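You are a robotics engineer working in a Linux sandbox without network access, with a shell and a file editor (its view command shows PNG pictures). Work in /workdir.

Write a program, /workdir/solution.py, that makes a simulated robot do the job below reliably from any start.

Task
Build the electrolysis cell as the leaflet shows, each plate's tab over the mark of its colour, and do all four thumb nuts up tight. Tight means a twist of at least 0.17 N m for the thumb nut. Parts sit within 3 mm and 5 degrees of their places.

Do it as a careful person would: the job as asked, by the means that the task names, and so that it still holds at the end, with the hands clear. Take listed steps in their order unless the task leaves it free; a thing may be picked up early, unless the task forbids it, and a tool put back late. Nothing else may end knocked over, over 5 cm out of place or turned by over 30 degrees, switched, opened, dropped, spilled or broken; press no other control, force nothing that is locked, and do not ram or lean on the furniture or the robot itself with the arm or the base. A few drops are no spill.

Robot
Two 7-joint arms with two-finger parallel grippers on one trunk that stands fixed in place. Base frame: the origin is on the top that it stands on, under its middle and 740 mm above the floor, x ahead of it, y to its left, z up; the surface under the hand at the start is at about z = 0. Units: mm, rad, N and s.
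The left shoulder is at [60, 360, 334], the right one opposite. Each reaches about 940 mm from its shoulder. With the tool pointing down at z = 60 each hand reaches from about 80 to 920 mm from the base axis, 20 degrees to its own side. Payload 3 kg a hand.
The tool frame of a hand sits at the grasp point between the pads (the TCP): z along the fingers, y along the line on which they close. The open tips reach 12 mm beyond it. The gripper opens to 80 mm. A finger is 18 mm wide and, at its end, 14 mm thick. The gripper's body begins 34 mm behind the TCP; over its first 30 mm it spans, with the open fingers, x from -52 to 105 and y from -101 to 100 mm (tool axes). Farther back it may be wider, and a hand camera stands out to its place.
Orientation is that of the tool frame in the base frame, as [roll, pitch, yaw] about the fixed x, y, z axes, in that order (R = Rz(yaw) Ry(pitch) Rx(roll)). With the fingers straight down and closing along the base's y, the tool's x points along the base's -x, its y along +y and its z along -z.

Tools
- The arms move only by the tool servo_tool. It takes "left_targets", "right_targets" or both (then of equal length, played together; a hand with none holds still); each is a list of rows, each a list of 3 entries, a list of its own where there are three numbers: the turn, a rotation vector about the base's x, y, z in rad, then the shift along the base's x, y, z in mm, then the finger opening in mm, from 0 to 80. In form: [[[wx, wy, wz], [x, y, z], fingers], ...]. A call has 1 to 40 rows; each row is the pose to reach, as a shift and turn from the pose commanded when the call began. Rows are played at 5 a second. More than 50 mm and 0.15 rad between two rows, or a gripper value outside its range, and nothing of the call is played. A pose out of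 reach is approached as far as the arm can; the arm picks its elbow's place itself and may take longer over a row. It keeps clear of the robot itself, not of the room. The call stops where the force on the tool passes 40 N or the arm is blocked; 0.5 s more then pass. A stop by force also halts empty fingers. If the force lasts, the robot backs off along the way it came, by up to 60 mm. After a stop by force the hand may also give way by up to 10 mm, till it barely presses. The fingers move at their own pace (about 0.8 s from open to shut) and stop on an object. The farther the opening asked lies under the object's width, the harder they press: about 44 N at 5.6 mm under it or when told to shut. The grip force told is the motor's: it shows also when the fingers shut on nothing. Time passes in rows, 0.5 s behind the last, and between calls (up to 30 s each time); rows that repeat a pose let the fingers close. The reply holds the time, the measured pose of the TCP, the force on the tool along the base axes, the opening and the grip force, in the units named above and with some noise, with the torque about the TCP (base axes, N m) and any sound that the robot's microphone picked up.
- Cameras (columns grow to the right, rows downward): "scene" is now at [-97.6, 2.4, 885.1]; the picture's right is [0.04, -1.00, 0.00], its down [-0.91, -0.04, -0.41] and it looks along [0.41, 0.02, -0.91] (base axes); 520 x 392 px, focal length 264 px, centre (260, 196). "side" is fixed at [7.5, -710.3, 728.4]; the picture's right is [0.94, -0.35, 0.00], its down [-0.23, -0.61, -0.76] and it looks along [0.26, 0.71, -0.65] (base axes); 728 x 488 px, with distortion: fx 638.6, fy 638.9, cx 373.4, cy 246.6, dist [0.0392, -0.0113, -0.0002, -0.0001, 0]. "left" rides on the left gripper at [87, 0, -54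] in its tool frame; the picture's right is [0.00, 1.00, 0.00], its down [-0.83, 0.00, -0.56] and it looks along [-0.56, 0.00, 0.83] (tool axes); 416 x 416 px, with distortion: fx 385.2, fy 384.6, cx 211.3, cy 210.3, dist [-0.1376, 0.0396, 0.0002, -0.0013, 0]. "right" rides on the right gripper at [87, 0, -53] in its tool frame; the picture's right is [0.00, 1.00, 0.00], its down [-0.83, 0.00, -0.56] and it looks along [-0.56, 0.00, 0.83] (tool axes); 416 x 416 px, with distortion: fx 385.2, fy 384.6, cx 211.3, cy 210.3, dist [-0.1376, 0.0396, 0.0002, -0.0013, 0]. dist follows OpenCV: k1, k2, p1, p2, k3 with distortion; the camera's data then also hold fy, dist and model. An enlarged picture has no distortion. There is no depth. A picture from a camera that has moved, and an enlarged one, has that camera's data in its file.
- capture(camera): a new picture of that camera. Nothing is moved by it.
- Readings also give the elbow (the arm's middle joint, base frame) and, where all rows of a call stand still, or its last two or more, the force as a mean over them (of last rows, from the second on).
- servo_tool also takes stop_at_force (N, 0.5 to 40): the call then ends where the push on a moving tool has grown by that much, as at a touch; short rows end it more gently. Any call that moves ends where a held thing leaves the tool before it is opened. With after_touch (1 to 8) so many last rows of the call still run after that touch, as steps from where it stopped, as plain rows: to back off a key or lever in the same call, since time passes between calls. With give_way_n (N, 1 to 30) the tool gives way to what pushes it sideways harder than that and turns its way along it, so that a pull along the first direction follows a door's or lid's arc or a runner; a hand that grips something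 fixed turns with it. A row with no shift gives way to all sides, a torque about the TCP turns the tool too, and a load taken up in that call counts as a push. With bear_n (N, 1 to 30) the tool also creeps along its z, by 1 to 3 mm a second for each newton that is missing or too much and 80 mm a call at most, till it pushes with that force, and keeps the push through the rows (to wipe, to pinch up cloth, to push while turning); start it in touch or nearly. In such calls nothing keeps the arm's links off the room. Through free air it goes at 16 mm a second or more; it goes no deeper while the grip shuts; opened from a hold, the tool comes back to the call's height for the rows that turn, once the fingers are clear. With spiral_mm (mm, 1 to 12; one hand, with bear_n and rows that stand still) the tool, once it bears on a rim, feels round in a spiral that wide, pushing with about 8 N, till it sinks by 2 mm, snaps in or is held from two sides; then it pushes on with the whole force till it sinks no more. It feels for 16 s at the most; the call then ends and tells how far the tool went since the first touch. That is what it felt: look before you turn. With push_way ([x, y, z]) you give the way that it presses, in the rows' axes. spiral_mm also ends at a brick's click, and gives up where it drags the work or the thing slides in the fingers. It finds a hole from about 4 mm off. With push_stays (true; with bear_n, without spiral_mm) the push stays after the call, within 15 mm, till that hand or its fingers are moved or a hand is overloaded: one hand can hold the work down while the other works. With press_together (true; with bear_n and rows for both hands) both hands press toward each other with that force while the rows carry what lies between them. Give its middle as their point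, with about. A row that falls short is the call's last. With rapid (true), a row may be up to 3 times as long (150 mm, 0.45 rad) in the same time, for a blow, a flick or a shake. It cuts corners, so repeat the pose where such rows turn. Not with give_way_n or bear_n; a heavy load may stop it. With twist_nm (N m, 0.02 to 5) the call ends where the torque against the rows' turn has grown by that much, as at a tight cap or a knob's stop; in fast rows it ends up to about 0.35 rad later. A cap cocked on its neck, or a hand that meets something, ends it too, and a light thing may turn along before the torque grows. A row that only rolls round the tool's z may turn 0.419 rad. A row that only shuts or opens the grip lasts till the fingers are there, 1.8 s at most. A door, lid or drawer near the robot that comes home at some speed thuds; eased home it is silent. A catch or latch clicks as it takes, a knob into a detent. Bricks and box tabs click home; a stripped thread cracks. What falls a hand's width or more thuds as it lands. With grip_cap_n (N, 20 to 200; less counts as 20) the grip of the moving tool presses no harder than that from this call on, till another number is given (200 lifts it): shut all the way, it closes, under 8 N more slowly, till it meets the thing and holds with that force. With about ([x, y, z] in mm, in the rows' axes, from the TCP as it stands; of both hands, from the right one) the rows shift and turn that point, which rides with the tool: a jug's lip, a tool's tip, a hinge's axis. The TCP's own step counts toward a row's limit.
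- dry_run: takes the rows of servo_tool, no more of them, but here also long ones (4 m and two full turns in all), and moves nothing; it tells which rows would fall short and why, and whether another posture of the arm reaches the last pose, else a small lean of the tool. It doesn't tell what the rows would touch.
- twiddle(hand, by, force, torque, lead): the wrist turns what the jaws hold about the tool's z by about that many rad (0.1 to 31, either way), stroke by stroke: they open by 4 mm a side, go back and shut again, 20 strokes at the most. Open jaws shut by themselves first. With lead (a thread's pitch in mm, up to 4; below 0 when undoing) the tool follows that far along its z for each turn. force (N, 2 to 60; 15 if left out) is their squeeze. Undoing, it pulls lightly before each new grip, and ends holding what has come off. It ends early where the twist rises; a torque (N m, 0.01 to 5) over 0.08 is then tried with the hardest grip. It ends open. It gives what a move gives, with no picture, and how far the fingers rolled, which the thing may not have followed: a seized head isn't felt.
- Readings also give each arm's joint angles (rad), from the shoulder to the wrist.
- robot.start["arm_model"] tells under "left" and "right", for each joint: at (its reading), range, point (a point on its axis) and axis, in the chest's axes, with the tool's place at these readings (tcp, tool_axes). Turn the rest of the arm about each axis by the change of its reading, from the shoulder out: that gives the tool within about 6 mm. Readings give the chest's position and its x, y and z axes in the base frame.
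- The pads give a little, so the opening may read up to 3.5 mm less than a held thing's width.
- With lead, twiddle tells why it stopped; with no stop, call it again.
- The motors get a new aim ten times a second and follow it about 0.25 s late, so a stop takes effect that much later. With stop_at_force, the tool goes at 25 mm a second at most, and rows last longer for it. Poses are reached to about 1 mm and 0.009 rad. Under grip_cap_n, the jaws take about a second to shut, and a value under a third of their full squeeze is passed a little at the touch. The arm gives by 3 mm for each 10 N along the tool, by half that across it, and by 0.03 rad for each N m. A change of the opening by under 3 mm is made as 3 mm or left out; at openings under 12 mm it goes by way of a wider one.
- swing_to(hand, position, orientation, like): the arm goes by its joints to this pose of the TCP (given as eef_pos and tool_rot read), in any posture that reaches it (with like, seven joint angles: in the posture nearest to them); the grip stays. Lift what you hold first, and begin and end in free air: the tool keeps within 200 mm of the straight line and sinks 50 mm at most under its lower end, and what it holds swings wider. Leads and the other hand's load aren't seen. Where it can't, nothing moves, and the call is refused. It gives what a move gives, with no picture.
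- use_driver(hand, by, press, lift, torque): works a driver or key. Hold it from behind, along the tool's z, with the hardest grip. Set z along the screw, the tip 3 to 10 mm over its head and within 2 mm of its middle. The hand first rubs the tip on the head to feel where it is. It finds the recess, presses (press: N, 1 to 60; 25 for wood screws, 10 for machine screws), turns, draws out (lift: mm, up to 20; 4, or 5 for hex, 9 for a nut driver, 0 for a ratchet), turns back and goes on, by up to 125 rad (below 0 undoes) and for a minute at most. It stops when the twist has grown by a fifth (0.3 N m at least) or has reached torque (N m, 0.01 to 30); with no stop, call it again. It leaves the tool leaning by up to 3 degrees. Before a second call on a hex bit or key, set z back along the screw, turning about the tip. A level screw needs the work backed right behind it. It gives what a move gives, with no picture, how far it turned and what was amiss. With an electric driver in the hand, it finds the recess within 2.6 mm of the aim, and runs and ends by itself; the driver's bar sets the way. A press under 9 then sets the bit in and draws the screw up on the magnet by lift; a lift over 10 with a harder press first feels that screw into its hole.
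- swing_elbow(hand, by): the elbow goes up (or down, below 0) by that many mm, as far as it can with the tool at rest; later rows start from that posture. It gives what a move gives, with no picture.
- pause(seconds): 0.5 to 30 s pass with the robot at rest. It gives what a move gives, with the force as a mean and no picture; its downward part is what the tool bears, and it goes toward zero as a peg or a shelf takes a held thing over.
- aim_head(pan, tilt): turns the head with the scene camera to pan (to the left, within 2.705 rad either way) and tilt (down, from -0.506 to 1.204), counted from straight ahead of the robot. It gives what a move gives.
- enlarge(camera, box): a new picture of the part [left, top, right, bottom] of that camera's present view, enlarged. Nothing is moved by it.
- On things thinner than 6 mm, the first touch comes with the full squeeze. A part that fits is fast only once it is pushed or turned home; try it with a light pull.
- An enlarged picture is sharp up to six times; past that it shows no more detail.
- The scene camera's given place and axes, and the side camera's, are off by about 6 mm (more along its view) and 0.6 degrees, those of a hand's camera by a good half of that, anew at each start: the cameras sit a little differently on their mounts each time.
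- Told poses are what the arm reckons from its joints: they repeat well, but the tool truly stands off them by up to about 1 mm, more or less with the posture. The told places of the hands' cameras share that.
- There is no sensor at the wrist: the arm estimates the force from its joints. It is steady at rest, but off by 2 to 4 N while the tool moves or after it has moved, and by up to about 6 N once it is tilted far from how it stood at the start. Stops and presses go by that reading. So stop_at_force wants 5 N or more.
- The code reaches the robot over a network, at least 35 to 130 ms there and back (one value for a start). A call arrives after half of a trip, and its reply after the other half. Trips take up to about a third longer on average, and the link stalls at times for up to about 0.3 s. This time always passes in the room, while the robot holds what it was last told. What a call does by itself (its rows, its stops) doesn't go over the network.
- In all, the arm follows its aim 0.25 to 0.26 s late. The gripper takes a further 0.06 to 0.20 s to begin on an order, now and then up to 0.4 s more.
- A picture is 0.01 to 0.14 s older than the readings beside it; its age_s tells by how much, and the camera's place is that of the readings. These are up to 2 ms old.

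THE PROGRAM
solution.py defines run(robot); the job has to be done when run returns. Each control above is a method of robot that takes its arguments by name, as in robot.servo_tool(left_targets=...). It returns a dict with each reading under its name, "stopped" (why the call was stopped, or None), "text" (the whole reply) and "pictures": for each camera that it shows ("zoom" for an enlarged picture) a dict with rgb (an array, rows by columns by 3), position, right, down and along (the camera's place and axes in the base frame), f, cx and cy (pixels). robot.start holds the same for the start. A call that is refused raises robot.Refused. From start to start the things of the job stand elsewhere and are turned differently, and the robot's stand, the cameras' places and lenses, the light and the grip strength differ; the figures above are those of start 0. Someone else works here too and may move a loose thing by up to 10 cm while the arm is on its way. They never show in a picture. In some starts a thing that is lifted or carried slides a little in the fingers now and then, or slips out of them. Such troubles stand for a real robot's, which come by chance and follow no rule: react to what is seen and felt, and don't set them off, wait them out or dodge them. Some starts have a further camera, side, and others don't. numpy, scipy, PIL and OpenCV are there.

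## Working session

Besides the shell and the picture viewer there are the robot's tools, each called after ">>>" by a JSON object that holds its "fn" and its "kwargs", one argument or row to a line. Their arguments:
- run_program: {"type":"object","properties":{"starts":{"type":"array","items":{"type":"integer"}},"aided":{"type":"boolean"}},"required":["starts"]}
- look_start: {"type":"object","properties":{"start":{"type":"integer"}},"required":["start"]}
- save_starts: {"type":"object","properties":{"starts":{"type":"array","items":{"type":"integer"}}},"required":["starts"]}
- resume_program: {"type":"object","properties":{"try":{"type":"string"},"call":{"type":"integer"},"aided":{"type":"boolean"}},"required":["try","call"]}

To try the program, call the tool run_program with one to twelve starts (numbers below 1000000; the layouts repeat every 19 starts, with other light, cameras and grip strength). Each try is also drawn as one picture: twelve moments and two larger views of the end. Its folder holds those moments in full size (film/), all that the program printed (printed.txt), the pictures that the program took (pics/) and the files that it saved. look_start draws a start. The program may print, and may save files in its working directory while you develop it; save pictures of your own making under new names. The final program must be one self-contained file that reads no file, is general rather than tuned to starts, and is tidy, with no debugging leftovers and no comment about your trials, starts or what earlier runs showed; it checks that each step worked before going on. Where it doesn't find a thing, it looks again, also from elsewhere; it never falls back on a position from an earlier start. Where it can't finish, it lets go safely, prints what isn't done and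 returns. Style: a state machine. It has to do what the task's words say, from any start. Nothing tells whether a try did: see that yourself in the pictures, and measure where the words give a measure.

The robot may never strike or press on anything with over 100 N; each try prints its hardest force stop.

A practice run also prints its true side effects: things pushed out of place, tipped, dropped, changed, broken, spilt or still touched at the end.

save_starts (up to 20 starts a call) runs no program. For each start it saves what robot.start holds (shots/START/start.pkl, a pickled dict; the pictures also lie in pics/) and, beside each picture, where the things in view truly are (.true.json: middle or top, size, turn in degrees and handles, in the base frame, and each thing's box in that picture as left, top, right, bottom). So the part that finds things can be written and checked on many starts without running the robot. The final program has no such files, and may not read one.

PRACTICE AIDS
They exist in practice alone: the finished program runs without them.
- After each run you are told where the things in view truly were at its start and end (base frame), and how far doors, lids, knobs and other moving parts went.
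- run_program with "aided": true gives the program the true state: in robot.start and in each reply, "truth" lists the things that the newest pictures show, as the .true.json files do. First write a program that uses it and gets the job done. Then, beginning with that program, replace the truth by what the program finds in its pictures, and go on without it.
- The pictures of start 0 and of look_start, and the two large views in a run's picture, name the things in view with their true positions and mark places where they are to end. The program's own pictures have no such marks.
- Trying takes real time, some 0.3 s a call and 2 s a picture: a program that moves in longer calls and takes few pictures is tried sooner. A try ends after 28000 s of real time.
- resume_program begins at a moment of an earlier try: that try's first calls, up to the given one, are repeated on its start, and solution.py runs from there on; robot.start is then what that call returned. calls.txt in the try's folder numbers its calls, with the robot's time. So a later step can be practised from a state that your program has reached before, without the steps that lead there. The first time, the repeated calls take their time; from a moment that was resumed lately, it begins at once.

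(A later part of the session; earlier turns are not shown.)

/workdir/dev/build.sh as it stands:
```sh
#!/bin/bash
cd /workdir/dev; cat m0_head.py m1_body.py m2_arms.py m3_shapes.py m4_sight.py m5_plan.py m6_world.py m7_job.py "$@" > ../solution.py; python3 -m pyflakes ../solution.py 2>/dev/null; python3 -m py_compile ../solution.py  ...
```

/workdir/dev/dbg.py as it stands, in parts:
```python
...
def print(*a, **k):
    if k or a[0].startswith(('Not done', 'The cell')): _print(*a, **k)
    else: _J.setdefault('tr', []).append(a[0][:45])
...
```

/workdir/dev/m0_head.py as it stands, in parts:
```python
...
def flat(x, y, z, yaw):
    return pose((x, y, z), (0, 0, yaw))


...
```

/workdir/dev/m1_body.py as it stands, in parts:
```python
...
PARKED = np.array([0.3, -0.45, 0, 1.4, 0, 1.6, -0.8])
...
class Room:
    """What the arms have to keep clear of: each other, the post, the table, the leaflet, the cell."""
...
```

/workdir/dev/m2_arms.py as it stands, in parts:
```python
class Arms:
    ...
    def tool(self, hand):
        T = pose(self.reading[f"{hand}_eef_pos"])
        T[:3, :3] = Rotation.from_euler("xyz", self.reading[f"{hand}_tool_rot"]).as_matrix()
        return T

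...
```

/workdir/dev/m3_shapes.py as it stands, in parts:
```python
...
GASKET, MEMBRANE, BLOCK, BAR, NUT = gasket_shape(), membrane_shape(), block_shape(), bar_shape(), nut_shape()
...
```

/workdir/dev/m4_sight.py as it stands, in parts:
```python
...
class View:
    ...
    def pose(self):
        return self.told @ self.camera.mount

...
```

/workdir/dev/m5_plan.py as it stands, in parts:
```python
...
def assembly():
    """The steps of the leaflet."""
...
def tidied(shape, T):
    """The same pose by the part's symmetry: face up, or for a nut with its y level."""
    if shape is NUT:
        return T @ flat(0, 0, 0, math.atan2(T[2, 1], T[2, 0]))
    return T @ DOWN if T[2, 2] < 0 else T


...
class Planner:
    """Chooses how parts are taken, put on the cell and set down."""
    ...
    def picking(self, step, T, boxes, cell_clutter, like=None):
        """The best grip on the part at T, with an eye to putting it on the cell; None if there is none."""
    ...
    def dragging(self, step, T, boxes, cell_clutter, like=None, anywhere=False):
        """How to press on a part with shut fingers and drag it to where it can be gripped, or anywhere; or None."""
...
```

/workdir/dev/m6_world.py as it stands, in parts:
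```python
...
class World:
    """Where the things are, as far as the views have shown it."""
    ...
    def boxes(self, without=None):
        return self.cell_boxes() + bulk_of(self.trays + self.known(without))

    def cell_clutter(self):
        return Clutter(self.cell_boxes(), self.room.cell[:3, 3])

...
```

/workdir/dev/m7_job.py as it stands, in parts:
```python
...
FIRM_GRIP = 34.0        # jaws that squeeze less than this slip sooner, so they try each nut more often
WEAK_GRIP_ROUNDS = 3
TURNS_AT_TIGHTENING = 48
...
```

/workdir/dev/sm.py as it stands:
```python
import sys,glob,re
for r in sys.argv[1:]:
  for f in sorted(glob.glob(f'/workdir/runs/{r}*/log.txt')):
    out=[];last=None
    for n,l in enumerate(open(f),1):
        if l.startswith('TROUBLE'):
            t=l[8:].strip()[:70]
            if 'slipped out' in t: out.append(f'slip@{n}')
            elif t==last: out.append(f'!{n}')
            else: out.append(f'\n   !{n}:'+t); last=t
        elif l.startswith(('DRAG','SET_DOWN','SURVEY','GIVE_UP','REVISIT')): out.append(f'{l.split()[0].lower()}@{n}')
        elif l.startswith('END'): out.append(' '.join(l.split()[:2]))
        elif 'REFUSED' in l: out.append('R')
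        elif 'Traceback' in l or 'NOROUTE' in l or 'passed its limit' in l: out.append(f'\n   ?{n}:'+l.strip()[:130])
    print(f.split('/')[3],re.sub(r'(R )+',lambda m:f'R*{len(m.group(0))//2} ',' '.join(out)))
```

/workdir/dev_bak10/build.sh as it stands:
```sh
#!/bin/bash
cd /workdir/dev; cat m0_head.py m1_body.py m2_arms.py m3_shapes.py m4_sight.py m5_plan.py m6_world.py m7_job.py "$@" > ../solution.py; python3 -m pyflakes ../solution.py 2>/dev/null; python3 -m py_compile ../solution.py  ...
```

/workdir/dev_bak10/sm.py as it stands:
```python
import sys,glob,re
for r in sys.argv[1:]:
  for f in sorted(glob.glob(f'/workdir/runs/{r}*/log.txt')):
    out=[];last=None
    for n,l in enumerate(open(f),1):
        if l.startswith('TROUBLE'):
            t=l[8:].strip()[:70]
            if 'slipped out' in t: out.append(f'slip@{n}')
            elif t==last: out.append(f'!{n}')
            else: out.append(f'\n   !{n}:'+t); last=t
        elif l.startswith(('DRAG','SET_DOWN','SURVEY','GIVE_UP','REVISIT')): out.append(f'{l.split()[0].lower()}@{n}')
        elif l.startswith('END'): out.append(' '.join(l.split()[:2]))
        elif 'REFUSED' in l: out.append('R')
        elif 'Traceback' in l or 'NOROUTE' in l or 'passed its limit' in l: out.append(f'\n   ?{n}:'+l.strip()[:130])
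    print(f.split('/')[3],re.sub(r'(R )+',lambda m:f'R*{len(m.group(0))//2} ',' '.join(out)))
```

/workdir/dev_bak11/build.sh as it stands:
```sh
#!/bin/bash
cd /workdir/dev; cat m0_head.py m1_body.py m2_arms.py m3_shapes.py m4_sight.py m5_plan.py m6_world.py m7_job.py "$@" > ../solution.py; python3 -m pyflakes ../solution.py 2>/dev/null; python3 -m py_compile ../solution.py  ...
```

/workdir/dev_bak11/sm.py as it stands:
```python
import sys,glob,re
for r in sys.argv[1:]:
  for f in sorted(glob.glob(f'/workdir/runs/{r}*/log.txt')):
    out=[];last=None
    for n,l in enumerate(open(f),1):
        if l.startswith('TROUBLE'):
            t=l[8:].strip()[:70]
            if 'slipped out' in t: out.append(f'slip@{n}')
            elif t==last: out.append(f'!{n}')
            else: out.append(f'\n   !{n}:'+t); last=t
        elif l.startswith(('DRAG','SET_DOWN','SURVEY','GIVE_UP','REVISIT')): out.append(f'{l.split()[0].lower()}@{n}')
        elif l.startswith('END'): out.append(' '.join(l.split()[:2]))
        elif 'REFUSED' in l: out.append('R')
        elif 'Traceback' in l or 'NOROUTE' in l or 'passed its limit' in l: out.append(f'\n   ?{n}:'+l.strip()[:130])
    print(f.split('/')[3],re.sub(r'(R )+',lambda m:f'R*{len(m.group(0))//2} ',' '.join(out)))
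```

View /workdir/v/a.png

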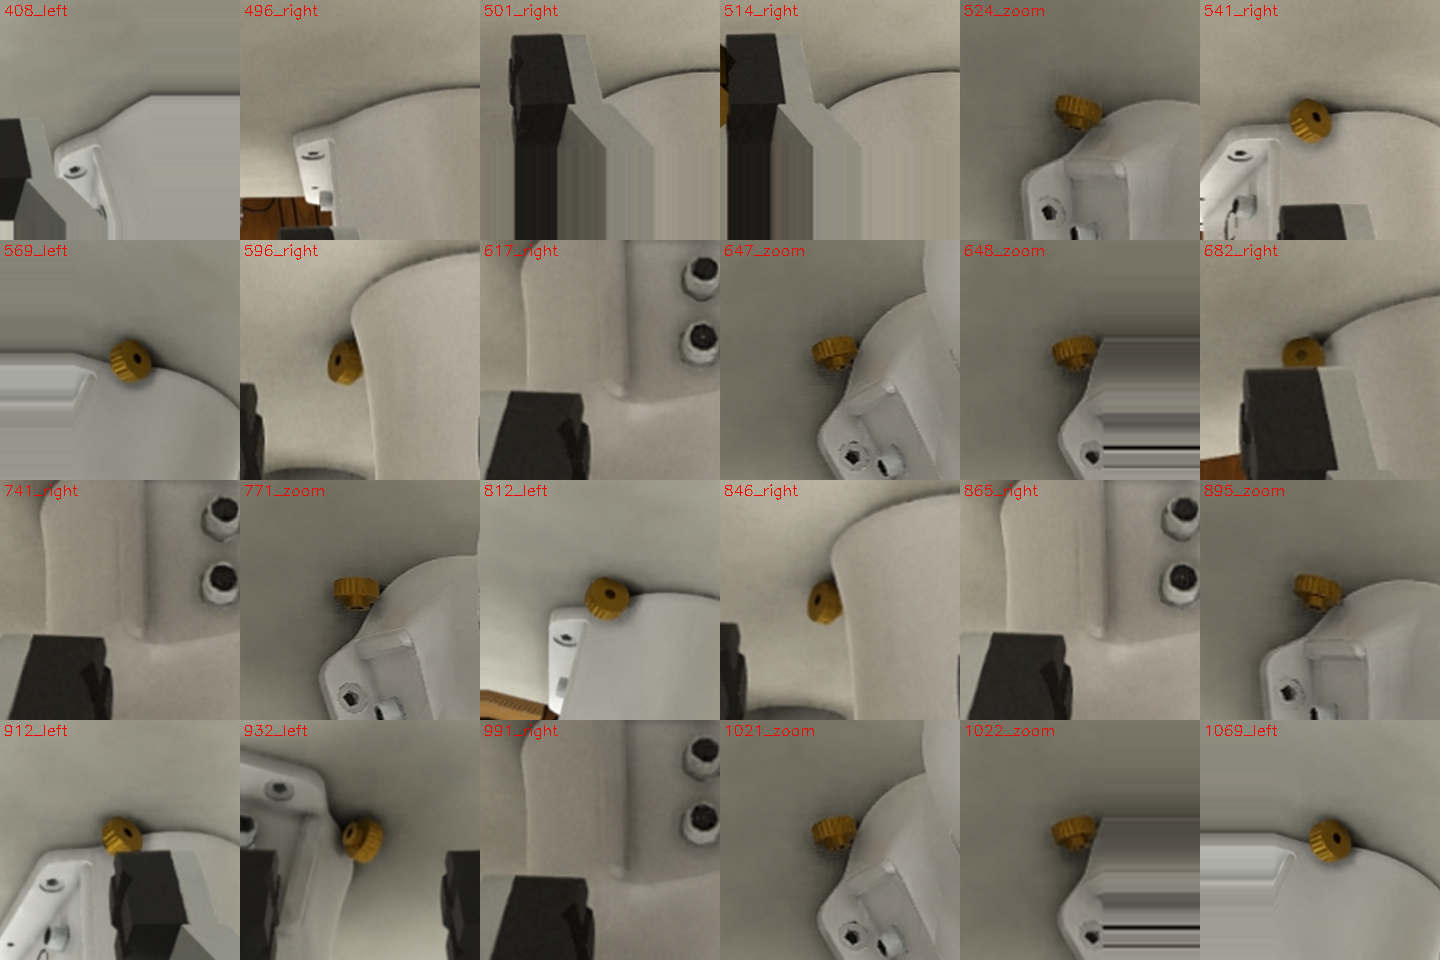

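```bash
cd /workdir/dev; grep -n "ROBOT_FEET" m*.py; grep -n "^NUT = " -B14 -A12 m3_shapes.py; sed -n 1,75p m1_body.py | grep -n "SPHERES\|BODY_MARGIN\|POST" ; sed -n '/^SPHERES/,/^BODY_MARGIN/p' m1_body.py | head -40
cat > t91b.py <<'E'
from lib import *
import time
room=Room(); room.cell=flat(316,-34,0,math.radians(-171)); room.leaflet=flat(632-96,-28,0,0)
W=World(room); W.leaflet.pose=room.leaflet
P=Planner(room,lambda h:PARKED); step=assembly()[-1]
for ang in (56,30,0,80):
  for r in (83,):
    p=np.array([60+r*math.cos(math.radians(ang)),-360+r*math.sin(math.radians(ang)),11.5])
    T=tidied(NUT,flat(*p,math.radians(ang-56-5))@pose(turn=(0,math.pi/2,0)))
    t=time.time(); sit=(step,T,W.boxes(),W.cell_clutter())
    g=P.picking(*sit); d=None if g else P.dragging(*sit); a=None if g or d else P.dragging(*sit,anywhere=True)
    for n,x in (('grip',g),('drag',d),('any',a)):
        if x: print(ang,r,n,x.hand,'cost %.1f'%x.cost,'z axis',x.tool[:3,2],'y',x.tool[:3,1],x.shift,'%.1fs'%(time.time()-t))
    if not(g or d or a): print(ang,r,'none','%.1fs'%(time.time()-t))
E
timeout 280 python3 t91b.py
```

```text
m6_world.py:8:ROBOT_FEET = (((0, 0), 55), ((60, 360), 100), ((60, -360), 100))    # middles and radii
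m6_world.py:92:    for middle, radius in ROBOT_FEET:
m6_world.py:105:    return places[outside(places, ROBOT_FEET)]
m6_world.py:195:        circles = [(thing.place, 18 if shape is NUT else 25) for thing in taken] + list(ROBOT_FEET)
16:SPHERES = np.array(
26:SPHERE_LINK = SPHERES[:, 0].astype(int)
27:RADII = SPHERES[:, 4]
31:POST = np.array([(-8, 0, 20, 48), (-5, 0, 60, 30), (-22, 0, 100, 30)]
33:BODY_MARGIN = 31.0      # what the robot itself keeps free between its parts
67:    centres = np.einsum("nkij,kj->nki", frames[..., :3, :3], SPHERES[:, 1:4]) + frames[..., :3, 3]
SPHERES = np.array(
    [(0, 0, 0, 40, 78), (0, 0, 0, 75, 78), (0, 0, 0, 110, 78), (0, 0, 0, 145, 78), (0, -85, 0, 50, 70),
     (1, 0, 0, -130, 60), (1, 0, -35, -70, 60), (1, 0, -30, 0, 60), (1, 0, -70, 0, 60),
     (2, 0, 0, 30, 60), (2, 0, 0, 70, 60), (2, 0, -70, 35, 60), (2, 0, -120, 0, 60), (2, 0, -170, 0, 60),
     (3, 0, 0, -100, 58), (3, 40, 30, -40, 56), (3, 82, 60, 0, 55), (3, 82, 20, 0, 55),
     (4, 0, 0, 20, 55), (4, 0, 0, 60, 55), (4, -45, 45, 30, 56), (4, -82, 100, 0, 58),
     (5, 0, 0, -230, 58), (5, 0, 35, -180, 50), (5, 0, 75, -130, 32), (5, 0, 82, -80, 34),
     (5, 0, 50, 0, 52), (5, 0, 70, 0, 50), (6, 0, 0, 0, 52), (6, 88, 32, 0, 48), (6, 88, -10, 0, 48),
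     (7, 0, 0, -140, 47), (7, 0, -65, -122, 28), (7, 87, 0, -54, 22), (7, 55, 0, -75, 22), (7, -20, 0, -70, 32)]
    + [(7, 0, y, z, 33) for y in (-68, -34, 0, 34, 68) for z in (-66, -80)], float)
SPHERE_LINK = SPHERES[:, 0].astype(int)
RADII = SPHERES[:, 4]
UPPER, LOWER = SPHERE_LINK <= 2, SPHERE_LINK >= 5
MOVING = SPHERE_LINK >= 3
# The post that carries the head leans back from the origin.
POST = np.array([(-8, 0, 20, 48), (-5, 0, 60, 30), (-22, 0, 100, 30)]
                + [(-25 - 0.17 * z, 0, z, 30) for z in range(140, 900, 40)], float)
BODY_MARGIN = 31.0      # what the robot itself keeps free between its parts
56 83 none 3.5s
30 83 none 3.3s
0 83 none 3.1s
80 83 none 3.6s
```

```bash
cd /workdir; sed -i 's/^WEAK_GRIP_ROUNDS = 3/WEAK_GRIP_ROUNDS = 5/' dev/m7_job.py; dev/build.sh; awk 'length>120{print FILENAME": "FNR}' solution.py; grep -n "print(\|truth\|open(\|pickle\|probe" solution.py; diff final_candidate_1.py solution.py; cp solution.py final_candidate_2.py; md5sum solution.py
```

```text
2537 ../solution.py
2016:                print(f"{state.name}: {trouble}")
2021:        print("Not done: " + "; ".join(undone) if undone else "The cell is built and its four nuts are tight.")
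404a405,407
>     def grip_force(self, hand):
>         return self.reading[f"{hand}_gripper_force"]
> 
594a598
>     steepest: float = math.pi   # the lean of the part up to which it is of use
697a702
> PROPPED = 0.73      # a sheet that leans more than this is taken by its faces
704c709,710
<     shape.holds.append(Hold(shape.boxes[0], 10, ALONG_THE_SIDES))
---
>     faces = box((-46, 46), z, (-28, 28)).at(pose(turn=(math.pi / 2, 0, 0)))
>     shape.holds += [Hold(shape.boxes[0], 10, ALONG_THE_SIDES), Hold(faces, 14, ALONG_THE_SIDES, cost=2.0)]
726c732
<     shape.holds += [Hold(wall.at(flat(0, 0, 0, s * math.pi / 2)), 6.5, cost=1.5) for s in (-1, 1)]
---
>     shape.holds += [Hold(wall.at(flat(0, 0, 0, s * math.pi / 2)), 6.5, cost=1.5, steepest=PROPPED) for s in (-1, 1)]
842a849
> SHEETS = (GASKET, ANODE, MEMBRANE, CATHODE)
1199a1207,1226
> def shows_face(view, T):
>     """Whether the view shows a sheet at T other than edge-on, in which case any straight line looks like it."""
>     sight = view.eye - T[:3, 3]
>     return abs(T[:3, 2] @ sight) > 0.25 * np.linalg.norm(sight)
> 
> 
> def propped_sheet(shape, view, places):
>     """The pose and score of the likeliest sheet that stands steeply at one of the places."""
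>     leans = [pose(turn=(side * lean, 0, 0)) for side in (-1, 1) for lean in (0.75, 1.0, 1.25, 1.5)]
>     leans += [pose(turn=(0, side * lean, 0)) for side in (-1, 1) for lean in (0.6, 0.9)]
>     guesses = []
>     for yaw, lean in itertools.product(yaws_of(shape, 0.0, math.pi, 0.2), leans):
>         scores = scan(shape, view, flat(0, 0, 0, yaw) @ lean, places, 3.5)
>         guesses.append((flat(*places[scores.argmax()], yaw) @ lean, scores.max()))
>     guesses = sorted((guess for guess in guesses if shows_face(view, guess[0])), key=lambda guess: -guess[1])
>     fits = [fit(shape, fit(shape, T, [view])[0], [view], reach=2.0) for T, _ in guesses[:12]]
>     steep = [(T, score) for T, score in fits if shows_face(view, T) and tilt_of(T) > 0.5]
>     return max(steep, key=lambda found: found[1], default=(None, 0))
> 
> 
1431c1458
<             if abs(closing[2]) > (0.25 if shape is NUT else 0.75):
---
>             if abs(closing[2]) > (0.25 if shape is NUT else 0.75) or tilt_of(T) > hold.steepest:
1650c1677
<     portrait: View = None       # of a fixture, the first view in which a hand's camera found it
---
>     portrait: View = None       # a view in which a hand's camera found it
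1697a1725,1729
> def in_laid_out_order(poses):
>     """The poses from the near left to the far right."""
>     return sorted(poses, key=lambda T: T[0, 3] - T[1, 3])
> 
> 
1722c1754,1755
<         part.pose, part.seen_close, part.leads = None, False, [np.r_[part.place[:2], 10]]
---
>         looks = 4 if part.shape in SHEETS and self.by_cell(part.place) else 1      # there it may stand on edge
>         part.pose, part.seen_close, part.leads = None, False, [np.r_[part.place[:2], 10]] * looks
1726a1760,1762
>     def by_cell(self, point):
>         return math.dist(point[:2], self.room.cell[:2, 3]) < 150
> 
1770,1772c1806,1808
<                 for part, (T, score) in zip(missing, self.candidates(shape, view, places, len(missing), taken)):
<                     if score > 0.3:
<                         part.pose, part.leads = self.rested(part, T, view.eye), []
---
>                 found = self.candidates(shape, view, places, len(missing), taken)[:len(missing)]
>                 for part, T in zip(missing, in_laid_out_order(T for T, score in found if score > 0.3)):
>                     part.pose, part.leads = self.rested(part, T, view.eye), []
1814c1850
<         if math.dist(point[:2], self.room.cell[:2, 3]) < 150:
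---
>         if self.by_cell(point):
1820c1856,1864
<             part.pose, part.seen_close, part.leads = self.rested(part, T, view.eye), True, []
---
>             self.take_in(part, T, view)
>         elif shape in SHEETS:
>             found = [propped_sheet(shape, masked, np.maximum(places, (-np.inf, -np.inf, 22))) for places in levels]
>             T, score = max(found, key=lambda entry: entry[1])
>             if score >= 0.5:
>                 self.take_in(part, T, view)
> 
>     def take_in(self, part, T, view):
>         part.pose, part.seen_close, part.leads, part.portrait = self.rested(part, T, view.eye), True, [], view
1829c1873
<         part.pose, part.seen_close = self.rested(part, T, view.eye), True
---
>         self.take_in(part, T, view)
1831a1876,1887
>     @staticmethod
>     def sight_propped(part, view):
>         """The same for a sheet that stands steeply, which the view may show edge-on: its portrait helps out."""
>         if part.shape not in SHEETS or part.portrait is None or tilt_of(part.pose) < PROPPED:
>             return False
>         outline = part.shape.without_colours()
>         starts = [part.pose @ pose((0, 0, z)) for z in (-3, 0, 3)]
>         T, _ = best_fit(outline, starts, [view, part.portrait], (3, 3, 4, 0.1, 0.05, 0.05), 4)
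>         seen = agreement(outline, T, [view]) > 0.3
>         part.pose = T if seen else part.pose
>         return seen
> 
1833a1890,1891
>         if self.sight_propped(part, view):
>             return True
1887c1945,1947
< TURNS_AT_TIGHTENING = 36
---
> FIRM_GRIP = 34.0        # jaws that squeeze less than this slip sooner, so they try each nut more often
> WEAK_GRIP_ROUNDS = 5
> TURNS_AT_TIGHTENING = 48
1939a2000
>         self.grip_force = 0.0   # of the jaws in their last stroke
1987c2048,2049
<         unfinished = self.tight_nuts < len(self.nuts) and self.tightenings < TURNS_AT_TIGHTENING
---
>         rounds = WEAK_GRIP_ROUNDS if self.grip_force < FIRM_GRIP else 1
>         unfinished = self.tight_nuts < rounds * len(self.nuts) and self.tightenings < TURNS_AT_TIGHTENING
2074c2136,2138
<         """Picks the part for the next step; a part that has gone missing is searched for first."""
---
>         """Picks the part for the next step. A missing one is searched for first; one that lies on the cell is taken
>         first; otherwise sheets are taken in the order in which they are laid out, and the rest as is handiest.
>         """
2085,2086c2149,2152
<         plans = [(self.plan_taking(part), part) for part in parts]
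<         self.reach, self.part = min(plans, key=lambda plan: plan[0].cost if plan[0] else math.inf)
---
>         plans = [(plan, part) for part in parts if (plan := self.plan_taking(part))]
>         in_the_way = [(plan, part) for plan, part in plans if self.world.on_cell(part.pose)]
>         in_turn = plans[:1] if self.step.shape in SHEETS else plans
>         self.reach, self.part = min(in_the_way or in_turn, key=lambda entry: entry[0].cost, default=(None, parts[0]))
2187c2253,2254
<         seen = between_pads and score >= (0.2 if shape is NUT else 0.25)
---
>         edge_on = shape in SHEETS and abs(self.held[1, 2]) > 0.9
>         seen = between_pads and not edge_on and score >= (0.2 if shape is NUT else 0.25)
2374a2442
>         self.grip_force = arms.grip_force(hand)
2402c2470
<         That grip holds a twist of over 0.2 N m before it slips.
---
>         That grip holds a twist of about 0.2 N m or more before it slips on the knurls.
2c9150ccea6ae603a2408ea57ca44201  solution.py
```

>>> {"fn": "run_program", "kwargs": {
  "starts": [300,301,302,303,304,305,306,307,308,309,310,311]
}}

```text
start 300: the program ran to its end; ended at 1801 s after 1532 calls; force stops 0; side effects: none; picture: runs/064_start300/film.png
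truly, at the start (base frame, mm): cell base middle [317.0, -36.0, 40.0], turned -170.0 degrees; cell gasket middle [287.0, 344.0, 19.0], turned -100.0 degrees; anode plate middle [360.0, 208.0, 20.0], turned -93.0 degrees; membrane frame middle [389.0, 341.0, 17.0], turned -103.0 degrees; cathode plate middle [266.0, 209.0, 20.0], turned -92.0 degrees; cell gasket middle [455.0, 192.0, 20.0], turned -88.0 degrees; top cell block middle [131.0, -178.0, 9.0], turned -40.0 degrees; clamp bar middle [419.0, -172.0, 8.0], turned -88.0 degrees; clamp bar middle [405.0, -294.0, 18.0], turned -100.0 degrees; thumb nut middle [573.0, -344.0, 8.0], turned -27.0 degrees; thumb nut middle [226.0, -175.0, 8.0], turned 142.0 degrees; thumb nut middle [508.0, -200.0, 10.0], turned -7.0 degrees; thumb nut middle [458.0, -45.0, 8.0], turned -168.0 degrees; leaflet middle [632.0, -28.0, 133.0], turned -89.0 degrees
truly, at the end (base frame, mm): cell base middle [315.0, -35.0, 40.0], turned -171.0 degrees; cell gasket middle [315.0, -35.0, 31.0], turned -170.0 degrees; anode plate middle [326.0, -33.0, 34.0], turned -170.0 degrees; membrane frame middle [316.0, -34.0, 37.0], turned 10.0 degrees; cathode plate middle [304.0, -37.0, 41.0], turned -170.0 degrees; cell gasket middle [316.0, -35.0, 44.0], turned -170.0 degrees; top cell block middle [316.0, -35.0, 54.0], turned 9.0 degrees; clamp bar middle [291.0, -39.0, 67.0], turned -171.0 degrees; clamp bar middle [341.0, -30.0, 67.0], turned 9.0 degrees; thumb nut middle [283.0, 0.0, 79.0], turned -123.0 degrees; thumb nut middle [334.0, 9.0, 79.0], turned -166.0 degrees; thumb nut middle [348.0, -70.0, 79.0], turned 103.0 degrees; thumb nut middle [296.0, -78.0, 79.0], turned 69.0 degrees
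GRIP: the part slipped out of the fingers
SET_DOWN: the part slipped out of the fingers
The cell is built and its four nuts are tight.

start 301: the program ran to its end; ended at 1516 s after 1225 calls; force stops 1, the hardest at 40 N; side effects: none; picture: runs/064_start301/film.png
truly, at the start (base frame, mm): cell base middle [269.0, 108.0, 40.0], turned 150.0 degrees; cell gasket middle [334.0, 441.0, 18.0], turned -75.0 degrees; anode plate middle [369.0, 309.0, 20.0], turned -97.0 degrees; membrane frame middle [437.0, 451.0, 6.0], turned -90.0 degrees; cathode plate middle [265.0, 293.0, 20.0], turned -90.0 degrees; cell gasket middle [457.0, 290.0, 20.0], turned -88.0 degrees; top cell block middle [154.0, -63.0, 9.0], turned -30.0 degrees; clamp bar middle [407.0, -80.0, 8.0], turned -101.0 degrees; clamp bar middle [408.0, -166.0, 18.0], turned -82.0 degrees; thumb nut middle [408.0, 90.0, 8.0], turned -43.0 degrees; thumb nut middle [457.0, 100.0, 8.0], turned 153.0 degrees; thumb nut middle [287.0, -17.0, 8.0], turned 7.0 degrees; thumb nut middle [185.0, -214.0, 8.0], turned 118.0 degrees; leaflet middle [631.0, 75.0, 133.0], turned -89.0 degrees
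truly, at the end (base frame, mm): cell base middle [270.0, 108.0, 40.0], turned 150.0 degrees; cell gasket middle [270.0, 107.0, 31.0], turned 150.0 degrees; anode plate middle [280.0, 101.0, 34.0], turned 150.0 degrees; membrane frame middle [270.0, 107.0, 37.0], turned 151.0 degrees; cathode plate middle [259.0, 114.0, 41.0], turned 151.0 degrees; cell gasket middle [270.0, 107.0, 44.0], turned -30.0 degrees; top cell block middle [270.0, 107.0, 54.0], turned -30.0 degrees; clamp bar middle [247.0, 121.0, 67.0], turned -30.0 degrees; clamp bar middle [292.0, 96.0, 67.0], turned -30.0 degrees; thumb nut middle [267.0, 155.0, 79.0], turned -29.0 degrees; thumb nut middle [312.0, 129.0, 79.0], turned -175.0 degrees; thumb nut middle [227.0, 86.0, 79.0], turned 170.0 degrees; thumb nut middle [272.0, 60.0, 79.0], turned 64.0 degrees
The cell is built and its four nuts are tight.

start 302: the program ran to its end; ended at 1833 s after 1486 calls; force stops 0; side effects: none; picture: runs/064_start302/film.png
truly, at the start (base frame, mm): cell base middle [285.0, -88.0, 40.0], turned -175.0 degrees; cell gasket middle [265.0, 245.0, 20.0], turned -90.0 degrees; anode plate middle [371.0, 99.0, 20.0], turned -80.0 degrees; membrane frame middle [361.0, 246.0, 20.0], turned -102.0 degrees; cathode plate middle [278.0, 121.0, 20.0], turned -90.0 degrees; cell gasket middle [455.0, 95.0, 20.0], turned -90.0 degrees; top cell block middle [83.0, -154.0, 9.0], turned -124.0 degrees; clamp bar middle [390.0, -313.0, 18.0], turned -90.0 degrees; clamp bar middle [404.0, -274.0, 8.0], turned -93.0 degrees; thumb nut middle [469.0, -359.0, 12.0], turned 165.0 degrees; thumb nut middle [518.0, -540.0, 8.0], turned -56.0 degrees; thumb nut middle [594.0, -364.0,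 8.0], turned 38.0 degrees; thumb nut middle [383.0, -232.0, 8.0], turned -179.0 degrees; leaflet middle [611.0, -84.0, 133.0], turned -87.0 degrees
truly, at the end (base frame, mm): cell base middle [285.0, -87.0, 40.0], turned -175.0 degrees; cell gasket middle [284.0, -87.0, 31.0], turned -175.0 degrees; anode plate middle [296.0, -85.0, 34.0], turned -175.0 degrees; membrane frame middle [284.0, -87.0, 37.0], turned -175.0 degrees; cathode plate middle [273.0, -88.0, 41.0], turned -175.0 degrees; cell gasket middle [284.0, -87.0, 44.0], turned 5.0 degrees; top cell block middle [285.0, -87.0, 54.0], turned 6.0 degrees; clamp bar middle [259.0, -90.0, 67.0], turned -175.0 degrees; clamp bar middle [310.0, -84.0, 67.0], turned -175.0 degrees; thumb nut middle [255.0, -49.0, 79.0], turned -126.0 degrees; thumb nut middle [307.0, -45.0, 79.0], turned -17.0 degrees; thumb nut middle [314.0, -124.0, 79.0], turned -88.0 degrees; thumb nut middle [262.0, -129.0, 79.0], turned 148.0 degrees
The cell is built and its four nuts are tight.

start 303: the program ran to its end; ended at 1831 s after 1503 calls; force stops 0; side effects: none; picture: runs/064_start303/film.png
truly, at the start (base frame, mm): cell base middle [166.0, 77.0, 40.0], turned -105.0 degrees; cell gasket middle [214.0, 453.0, 20.0], turned -90.0 degrees; anode plate middle [311.0, 314.0, 20.0], turned -110.0 degrees; membrane frame middle [298.0, 443.0, 20.0], turned -85.0 degrees; cathode plate middle [207.0, 309.0, 20.0], turned -94.0 degrees; cell gasket middle [403.0, 324.0, 14.0], turned -91.0 degrees; top cell block middle [200.0, -163.0, 9.0], turned 127.0 degrees; clamp bar middle [340.0, -95.0, 18.0], turned -89.0 degrees; clamp bar middle [356.0, -154.0, 18.0], turned -96.0 degrees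; thumb nut middle [427.0, 63.0, 8.0], turned -38.0 degrees; thumb nut middle [340.0, -236.0, 12.0], turned 55.0 degrees; thumb nut middle [280.0, 69.0, 8.0], turned 165.0 degrees; thumb nut middle [298.0, -6.0, 8.0], turned -131.0 degrees; leaflet middle [579.0, 100.0, 133.0], turned -90.0 degrees
truly, at the end (base frame, mm): cell base middle [167.0, 75.0, 40.0], turned -106.0 degrees; cell gasket middle [167.0, 76.0, 31.0], turned -106.0 degrees; anode plate middle [170.0, 86.0, 34.0], turned -105.0 degrees; membrane frame middle [167.0, 75.0, 37.0], turned 74.0 degrees; cathode plate middle [164.0, 64.0, 41.0], turned -105.0 degrees; cell gasket middle [167.0, 75.0, 44.0], turned -106.0 degrees; top cell block middle [167.0, 76.0, 54.0], turned 74.0 degrees; clamp bar middle [160.0, 51.0, 67.0], turned -106.0 degrees; clamp bar middle [174.0, 100.0, 67.0], turned -106.0 degrees; thumb nut middle [136.0, 111.0, 79.0], turned 50.0 degrees; thumb nut middle [121.0, 61.0, 79.0], turned 137.0 degrees; thumb nut middle [213.0, 89.0, 79.0], turned 12.0 degrees; thumb nut middle [198.0, 39.0, 79.0], turned -62.0 degrees
The cell is built and its four nuts are tight.

start 304: the program ran to its end; ended at 1878 s after 1576 calls; force stops 3, the hardest at 40 N; side effects: none; picture: runs/064_start304/film.png
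truly, at the start (base frame, mm): cell base middle [238.0, 20.0, 40.0], turned 27.0 degrees; cell gasket middle [261.0, 337.0, 20.0], turned -95.0 degrees; anode plate middle [373.0, 211.0, 20.0], turned -86.0 degrees; membrane frame middle [345.0, 342.0, 20.0], turned -100.0 degrees; cathode plate middle [274.0, 203.0, 20.0], turned -99.0 degrees; cell gasket middle [459.0, 220.0, 14.0], turned -96.0 degrees; top cell block middle [141.0, -165.0, 9.0], turned 157.0 degrees; clamp bar middle [423.0, -236.0, 17.0], turned -85.0 degrees; clamp bar middle [388.0, -291.0, 18.0], turned -89.0 degrees; thumb nut middle [289.0, -126.0, 8.0], turned -18.0 degrees; thumb nut middle [592.0, -280.0, 8.0], turned 4.0 degrees; thumb nut middle [468.0, -192.0, 12.0], turned 135.0 degrees; thumb nut middle [415.0, -329.0, 12.0], turned 168.0 degrees; leaflet middle [634.0, -1.0, 133.0], turned -89.0 degrees
truly, at the end (base frame, mm): cell base middle [238.0, 17.0, 40.0], turned 26.0 degrees; cell gasket middle [237.0, 17.0, 31.0], turned -154.0 degrees; anode plate middle [227.0, 12.0, 34.0], turned 27.0 degrees; membrane frame middle [238.0, 17.0, 37.0], turned -154.0 degrees; cathode plate middle [248.0, 22.0, 41.0], turned 26.0 degrees; cell gasket middle [237.0, 17.0, 44.0], turned -154.0 degrees; top cell block middle [238.0, 17.0, 54.0], turned -154.0 degrees; clamp bar middle [215.0, 5.0, 67.0], turned -155.0 degrees; clamp bar middle [260.0, 28.0, 67.0], turned -154.0 degrees; thumb nut middle [243.0, 64.0, 79.0], turned -151.0 degrees; thumb nut middle [197.0, 41.0, 79.0], turned -4.0 degrees; thumb nut middle [279.0, -8.0, 79.0], turned 112.0 degrees; thumb nut middle [232.0, -31.0, 79.0], turned 155.0 degrees
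The cell is built and its four nuts are tight.

start 305: the program ran to its end; ended at 1646 s after 1349 calls; force stops 0; side effects: none; picture: runs/064_start305/film.png
truly, at the start (base frame, mm): cell base middle [179.0, -48.0, 40.0], turned -109.0 degrees; cell gasket middle [275.0, 345.0, 20.0], turned -83.0 degrees; anode plate middle [342.0, 216.0, 20.0], turned -89.0 degrees; membrane frame middle [369.0, 352.0, 20.0], turned -93.0 degrees; cathode plate middle [261.0, 220.0, 20.0], turned -93.0 degrees; cell gasket middle [424.0, 185.0, 16.0], turned -89.0 degrees; top cell block middle [235.0, -313.0, 9.0], turned 81.0 degrees; clamp bar middle [405.0, -250.0, 18.0], turned -85.0 degrees; clamp bar middle [422.0, -310.0, 17.0], turned -90.0 degrees; thumb nut middle [436.0, -173.0, 12.0], turned 74.0 degrees; thumb nut middle [449.0, -413.0, 8.0], turned 166.0 degrees; thumb nut middle [611.0, -273.0, 8.0], turned -69.0 degrees; thumb nut middle [325.0, -15.0, 8.0], turned -61.0 degrees; leaflet middle [630.0, -30.0, 133.0], turned -89.0 degrees
truly, at the end (base frame, mm): cell base middle [179.0, -46.0, 40.0], turned -109.0 degrees; cell gasket middle [180.0, -46.0, 31.0], turned -109.0 degrees; anode plate middle [184.0, -35.0, 34.0], turned -109.0 degrees; membrane frame middle [179.0, -46.0, 37.0], turned -109.0 degrees; cathode plate middle [176.0, -58.0, 41.0], turned -108.0 degrees; cell gasket middle [180.0, -45.0, 44.0], turned -109.0 degrees; top cell block middle [179.0, -46.0, 54.0], turned 71.0 degrees; clamp bar middle [187.0, -22.0, 67.0], turned -109.0 degrees; clamp bar middle [171.0, -70.0, 67.0], turned -109.0 degrees; thumb nut middle [226.0, -34.0, 79.0], turned -103.0 degrees; thumb nut middle [150.0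, -9.0, 79.0], turned -132.0 degrees; thumb nut middle [133.0, -58.0, 79.0], turned -138.0 degrees; thumb nut middle [209.0, -84.0, 79.0], turned 101.0 degrees
GRIP: the part slipped out of the fingers
GRIP: the part slipped out of the fingers
The cell is built and its four nuts are tight.

start 306: the program ran to its end; ended at 1800 s after 1558 calls; force stops 0; side effects: none; picture: runs/064_start306/film.png
truly, at the start (base frame, mm): cell base middle [290.0, 5.0, 40.0], turned 31.0 degrees; cell gasket middle [269.0, 347.0, 20.0], turned -89.0 degrees; anode plate middle [363.0, 220.0, 20.0], turned -88.0 degrees; membrane frame middle [442.0, 358.0, 6.0], turned -87.0 degrees; cathode plate middle [275.0, 202.0, 20.0], turned -91.0 degrees; cell gasket middle [452.0, 223.0, 14.0], turned -103.0 degrees; top cell block middle [260.0, -175.0, 9.0], turned -67.0 degrees; clamp bar middle [409.0, -200.0, 18.0], turned -82.0 degrees; clamp bar middle [389.0, -270.0, 18.0], turned -90.0 degrees; thumb nut middle [279.0, -416.0, 8.0], turned -129.0 degrees; thumb nut middle [448.0, -61.0, 8.0], turned -19.0 degrees; thumb nut middle [450.0, -396.0, 8.0], turned -160.0 degrees; thumb nut middle [281.0, -320.0, 8.0], turned 162.0 degrees; leaflet middle [623.0, -35.0, 133.0], turned -89.0 degrees
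truly, at the end (base frame, mm): cell base middle [290.0, 4.0, 40.0], turned 31.0 degrees; cell gasket middle [290.0, 4.0, 31.0], turned -148.0 degrees; anode plate middle [280.0, -2.0, 34.0], turned 32.0 degrees; membrane frame middle [290.0, 5.0, 37.0], turned -149.0 degrees; cathode plate middle [300.0, 11.0, 41.0], turned 31.0 degrees; cell gasket middle [290.0, 5.0, 44.0], turned -149.0 degrees; top cell block middle [290.0, 4.0, 54.0], turned 32.0 degrees; clamp bar middle [268.0, -8.0, 67.0], turned -149.0 degrees; clamp bar middle [312.0, 19.0, 67.0], turned -149.0 degrees; thumb nut middle [247.0, 25.0, 79.0], turned 144.0 degrees; thumb nut middle [291.0, 52.0, 79.0], turned 138.0 degrees; thumb nut middle [288.0, -43.0, 79.0], turned -124.0 degrees; thumb nut middle [333.0, -16.0, 79.0], turned 117.0 degrees
The cell is built and its four nuts are tight.

start 307: the program ran to its end; ended at 1962 s after 1512 calls; force stops 0; side effects: none; picture: runs/064_start307/film.png
truly, at the start (base frame, mm): cell base middle [180.0, -79.0, 40.0], turned 1.0 degrees; cell gasket middle [237.0, 298.0, 19.0], turned -90.0 degrees; anode plate middle [319.0, 148.0, 20.0], turned -86.0 degrees; membrane frame middle [362.0, 302.0, 6.0], turned -91.0 degrees; cathode plate middle [223.0, 173.0, 20.0], turned -89.0 degrees; cell gasket middle [403.0, 166.0, 17.0], turned -93.0 degrees; top cell block middle [154.0, -234.0, 9.0], turned -51.0 degrees; clamp bar middle [355.0, -284.0, 18.0], turned -81.0 degrees; clamp bar middle [350.0, -351.0, 18.0], turned -94.0 degrees; thumb nut middle [325.0, -58.0, 8.0], turned 67.0 degrees; thumb nut middle [294.0, -197.0, 12.0], turned 3.0 degrees; thumb nut middle [318.0, -430.0, 8.0], turned 173.0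 degrees; thumb nut middle [398.0, -42.0, 8.0], turned 33.0 degrees; leaflet middle [550.0, -123.0, 133.0], turned -92.0 degrees
truly, at the end (base frame, mm): cell base middle [179.0, -78.0, 40.0], turned 0.0 degrees; cell gasket middle [179.0, -78.0, 31.0], turned 180.0 degrees; anode plate middle [167.0, -78.0, 34.0], turned 0.0 degrees; membrane frame middle [179.0, -78.0, 37.0], turned 180.0 degrees; cathode plate middle [191.0, -78.0, 41.0], turned 0.0 degrees; cell gasket middle [179.0, -78.0, 44.0], turned -180.0 degrees; top cell block middle [179.0, -78.0, 54.0], turned 0.0 degrees; clamp bar middle [153.0, -77.0, 67.0], turned -180.0 degrees; clamp bar middle [204.0, -77.0, 67.0], turned 0.0 degrees; thumb nut middle [153.0, -117.0, 79.0], turned 60.0 degrees; thumb nut middle [205.0, -38.0, 79.0], turned -135.0 degrees; thumb nut middle [153.0, -37.0, 79.0], turned 125.0 degrees; thumb nut middle [205.0, -118.0, 79.0], turned 178.0 degrees
The cell is built and its four nuts are tight.

start 308: the program ran to its end; ended at 1511 s after 1286 calls; force stops 0; side effects: none; picture: runs/064_start308/film.png
truly, at the start (base frame, mm): cell base middle [301.0, 121.0, 40.0], turned 138.0 degrees; cell gasket middle [293.0, 455.0, 16.0], turned -87.0 degrees; anode plate middle [370.0, 308.0, 20.0], turned -94.0 degrees; membrane frame middle [441.0, 456.0, 6.0], turned -90.0 degrees; cathode plate middle [286.0, 302.0, 19.0], turned -92.0 degrees; cell gasket middle [451.0, 294.0, 20.0], turned -90.0 degrees; top cell block middle [469.0, 141.0, 9.0], turned -78.0 degrees; clamp bar middle [434.0, -140.0, 15.0], turned -91.0 degrees; clamp bar middle [412.0, -185.0, 18.0], turned -88.0 degrees; thumb nut middle [182.0, -226.0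, 8.0], turned 40.0 degrees; thumb nut middle [122.0, -71.0, 8.0], turned 172.0 degrees; thumb nut middle [236.0, -3.0, 8.0], turned 1.0 degrees; thumb nut middle [422.0, -75.0, 12.0], turned 29.0 degrees; leaflet middle [632.0, 36.0, 133.0], turned -90.0 degrees
truly, at the end (base frame, mm): cell base middle [301.0, 121.0, 40.0], turned 138.0 degrees; cell gasket middle [301.0, 121.0, 31.0], turned -42.0 degrees; anode plate middle [310.0, 113.0, 34.0], turned 138.0 degrees; membrane frame middle [301.0, 121.0, 37.0], turned 138.0 degrees; cathode plate middle [292.0, 129.0, 41.0], turned 137.0 degrees; cell gasket middle [301.0, 121.0, 44.0], turned -43.0 degrees; top cell block middle [301.0, 121.0, 54.0], turned -43.0 degrees; clamp bar middle [282.0, 138.0, 67.0], turned -42.0 degrees; clamp bar middle [320.0, 103.0, 67.0], turned -43.0 degrees; thumb nut middle [293.0, 74.0, 79.0], turned -55.0 degrees; thumb nut middle [309.0, 168.0, 79.0], turned 102.0 degrees; thumb nut middle [347.0, 133.0, 79.0], turned 12.0 degrees; thumb nut middle [255.0, 109.0, 79.0], turned 25.0 degrees
CARRY: the part slipped out of the fingers
The cell is built and its four nuts are tight.

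start 309: the program ran to its end; ended at 1836 s after 1512 calls; force stops 0; side effects: none; picture: runs/064_start309/film.png
truly, at the start (base frame, mm): cell base middle [215.0, 36.0, 40.0], turned -164.0 degrees; cell gasket middle [213.0, 399.0, 20.0], turned -88.0 degrees; anode plate middle [330.0, 257.0, 20.0], turned -94.0 degrees; membrane frame middle [321.0, 400.0, 20.0], turned -77.0 degrees; cathode plate middle [229.0, 274.0, 20.0], turned -93.0 degrees; cell gasket middle [405.0, 245.0, 20.0], turned -90.0 degrees; top cell block middle [200.0, -217.0, 9.0], turned -124.0 degrees; clamp bar middle [355.0, -196.0, 18.0], turned -91.0 degrees; clamp bar middle [340.0, -239.0, 18.0], turned -96.0 degrees; thumb nut middle [344.0, -283.0, 12.0], turned 85.0 degrees; thumb nut middle [65.0, -63.0, 8.0], turned 10.0 degrees; thumb nut middle [358.0, -82.0, 9.0], turned 29.0 degrees; thumb nut middle [510.0, -231.0, 8.0], turned 152.0 degrees; leaflet middle [558.0, 43.0, 133.0], turned -88.0 degrees
truly, at the end (base frame, mm): cell base middle [216.0, 35.0, 40.0], turned -165.0 degrees; cell gasket middle [216.0, 36.0, 31.0], turned 15.0 degrees; anode plate middle [227.0, 39.0, 34.0], turned -165.0 degrees; membrane frame middle [215.0, 35.0, 37.0], turned -165.0 degrees; cathode plate middle [204.0, 32.0, 41.0], turned -165.0 degrees; cell gasket middle [216.0, 35.0, 44.0], turned 16.0 degrees; top cell block middle [216.0, 35.0, 54.0], turned -164.0 degrees; clamp bar middle [240.0, 43.0, 67.0], turned 15.0 degrees; clamp bar middle [191.0, 28.0, 67.0], turned -165.0 degrees; thumb nut middle [201.0, -10.0, 79.0], turned -31.0 degrees; thumb nut middle [251.0, 3.0, 79.0], turned 101.0 degrees; thumb nut middle [230.0, 81.0,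 79.0], turned 21.0 degrees; thumb nut middle [180.0, 67.0, 79.0], turned 109.0 degrees
The cell is built and its four nuts are tight.

start 310: the program ran to its end; ended at 1700 s after 1468 calls; force stops 0; side effects: none; picture: runs/064_start310/film.png
truly, at the start (base frame, mm): cell base middle [366.0, -7.0, 40.0], turned 6.0 degrees; cell gasket middle [255.0, 352.0, 20.0], turned -91.0 degrees; anode plate middle [360.0, 207.0, 20.0], turned -90.0 degrees; membrane frame middle [357.0, 341.0, 20.0], turned -75.0 degrees; cathode plate middle [278.0, 200.0, 20.0], turned -90.0 degrees; cell gasket middle [463.0, 202.0, 20.0], turned -83.0 degrees; top cell block middle [236.0, -293.0, 9.0], turned -161.0 degrees; clamp bar middle [401.0, -225.0, 18.0], turned -93.0 degrees; clamp bar middle [404.0, -279.0, 18.0], turned -90.0 degrees; thumb nut middle [404.0, -353.0, 12.0], turned -84.0 degrees; thumb nut middle [222.0, 21.0, 8.0], turned -98.0 degrees; thumb nut middle [313.0, -119.0, 8.0], turned 138.0 degrees; thumb nut middle [490.0, -178.0, 12.0], turned 70.0 degrees; leaflet middle [627.0, -20.0, 133.0], turned -89.0 degrees
truly, at the end (base frame, mm): cell base middle [365.0, -9.0, 40.0], turned 6.0 degrees; cell gasket middle [365.0, -10.0, 31.0], turned -174.0 degrees; anode plate middle [354.0, -10.0, 34.0], turned 6.0 degrees; membrane frame middle [365.0, -10.0, 37.0], turned 6.0 degrees; cathode plate middle [377.0, -8.0, 41.0], turned 6.0 degrees; cell gasket middle [365.0, -9.0, 44.0], turned 6.0 degrees; top cell block middle [365.0, -9.0, 54.0], turned -174.0 degrees; clamp bar middle [390.0, -6.0, 67.0], turned 6.0 degrees; clamp bar middle [339.0, -12.0, 67.0], turned -174.0 degrees; thumb nut middle [335.0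, 28.0, 79.0], turned 13.0 degrees; thumb nut middle [343.0, -52.0, 79.0], turned -90.0 degrees; thumb nut middle [387.0, 33.0, 79.0], turned 27.0 degrees; thumb nut middle [395.0, -47.0, 79.0], turned 83.0 degrees
The cell is built and its four nuts are tight.

start 311: the program ran to its end; ended at 1805 s after 1486 calls; force stops 0; side effects: none; picture: runs/064_start311/film.png
truly, at the start (base frame, mm): cell base middle [274.0, 65.0, 40.0], turned -131.0 degrees; cell gasket middle [215.0, 395.0, 20.0], turned -90.0 degrees; anode plate middle [316.0, 271.0, 20.0], turned -84.0 degrees; membrane frame middle [306.0, 401.0, 20.0], turned -84.0 degrees; cathode plate middle [223.0, 270.0, 20.0], turned -82.0 degrees; cell gasket middle [405.0, 245.0, 20.0], turned -90.0 degrees; top cell block middle [172.0, -184.0, 9.0], turned 68.0 degrees; clamp bar middle [340.0, -172.0, 18.0], turned -92.0 degrees; clamp bar middle [372.0, -228.0, 17.0], turned -88.0 degrees; thumb nut middle [350.0, -358.0, 8.0], turned 118.0 degrees; thumb nut middle [128.0, 29.0, 8.0], turned -97.0 degrees; thumb nut middle [100.0, -33.0, 8.0], turned -166.0 degrees; thumb nut middle [405.0, 18.0, 8.0], turned -179.0 degrees; leaflet middle [570.0, -32.0, 133.0], turned -93.0 degrees
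truly, at the end (base frame, mm): cell base middle [274.0, 65.0, 40.0], turned -131.0 degrees; cell gasket middle [275.0, 65.0, 31.0], turned -130.0 degrees; anode plate middle [282.0, 73.0, 34.0], turned -131.0 degrees; membrane frame middle [274.0, 64.0, 37.0], turned -131.0 degrees; cathode plate middle [267.0, 56.0, 41.0], turned -131.0 degrees; cell gasket middle [274.0, 65.0, 44.0], turned -131.0 degrees; top cell block middle [275.0, 64.0, 54.0], turned 49.0 degrees; clamp bar middle [258.0, 46.0, 67.0], turned -131.0 degrees; clamp bar middle [291.0, 85.0, 67.0], turned -131.0 degrees; thumb nut middle [227.0, 71.0, 79.0], turned 72.0 degrees; thumb nut middle [261.0, 111.0, 79.0], turned 159.0 degrees; thumb nut middle [322.0, 58.0, 79.0], turned -111.0 degrees; thumb nut middle [288.0, 19.0, 79.0], turned -32.0 degrees
SET_DOWN: the part slipped out of the fingers
The cell is built and its four nuts are tight.
```

```bash
cd /workdir; cat dev/ends.py; cd dev; python3 ends.py 064; python3 sm.py 064 | tail -40
```

```text
import sys,glob,cv2
from mont import mont
ims=[];lab=[]
for r in sys.argv[1:]:
  for d in sorted(glob.glob(f'/workdir/runs/{r}*')):
    f=sorted(glob.glob(d+'/film/*.png'))
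    a,b=cv2.imread(f[1]),cv2.imread(f[-1]); h,w=a.shape[:2]; c=lambda im: im[int(h*.17):int(h*.72),int(w*.25):int(w*.75)]
    ims.append(cv2.hconcat([c(a),c(b)])); lab.append(d.split('/')[-1])
mont(ims,3,520,'/workdir/v/a.png',lab)
```

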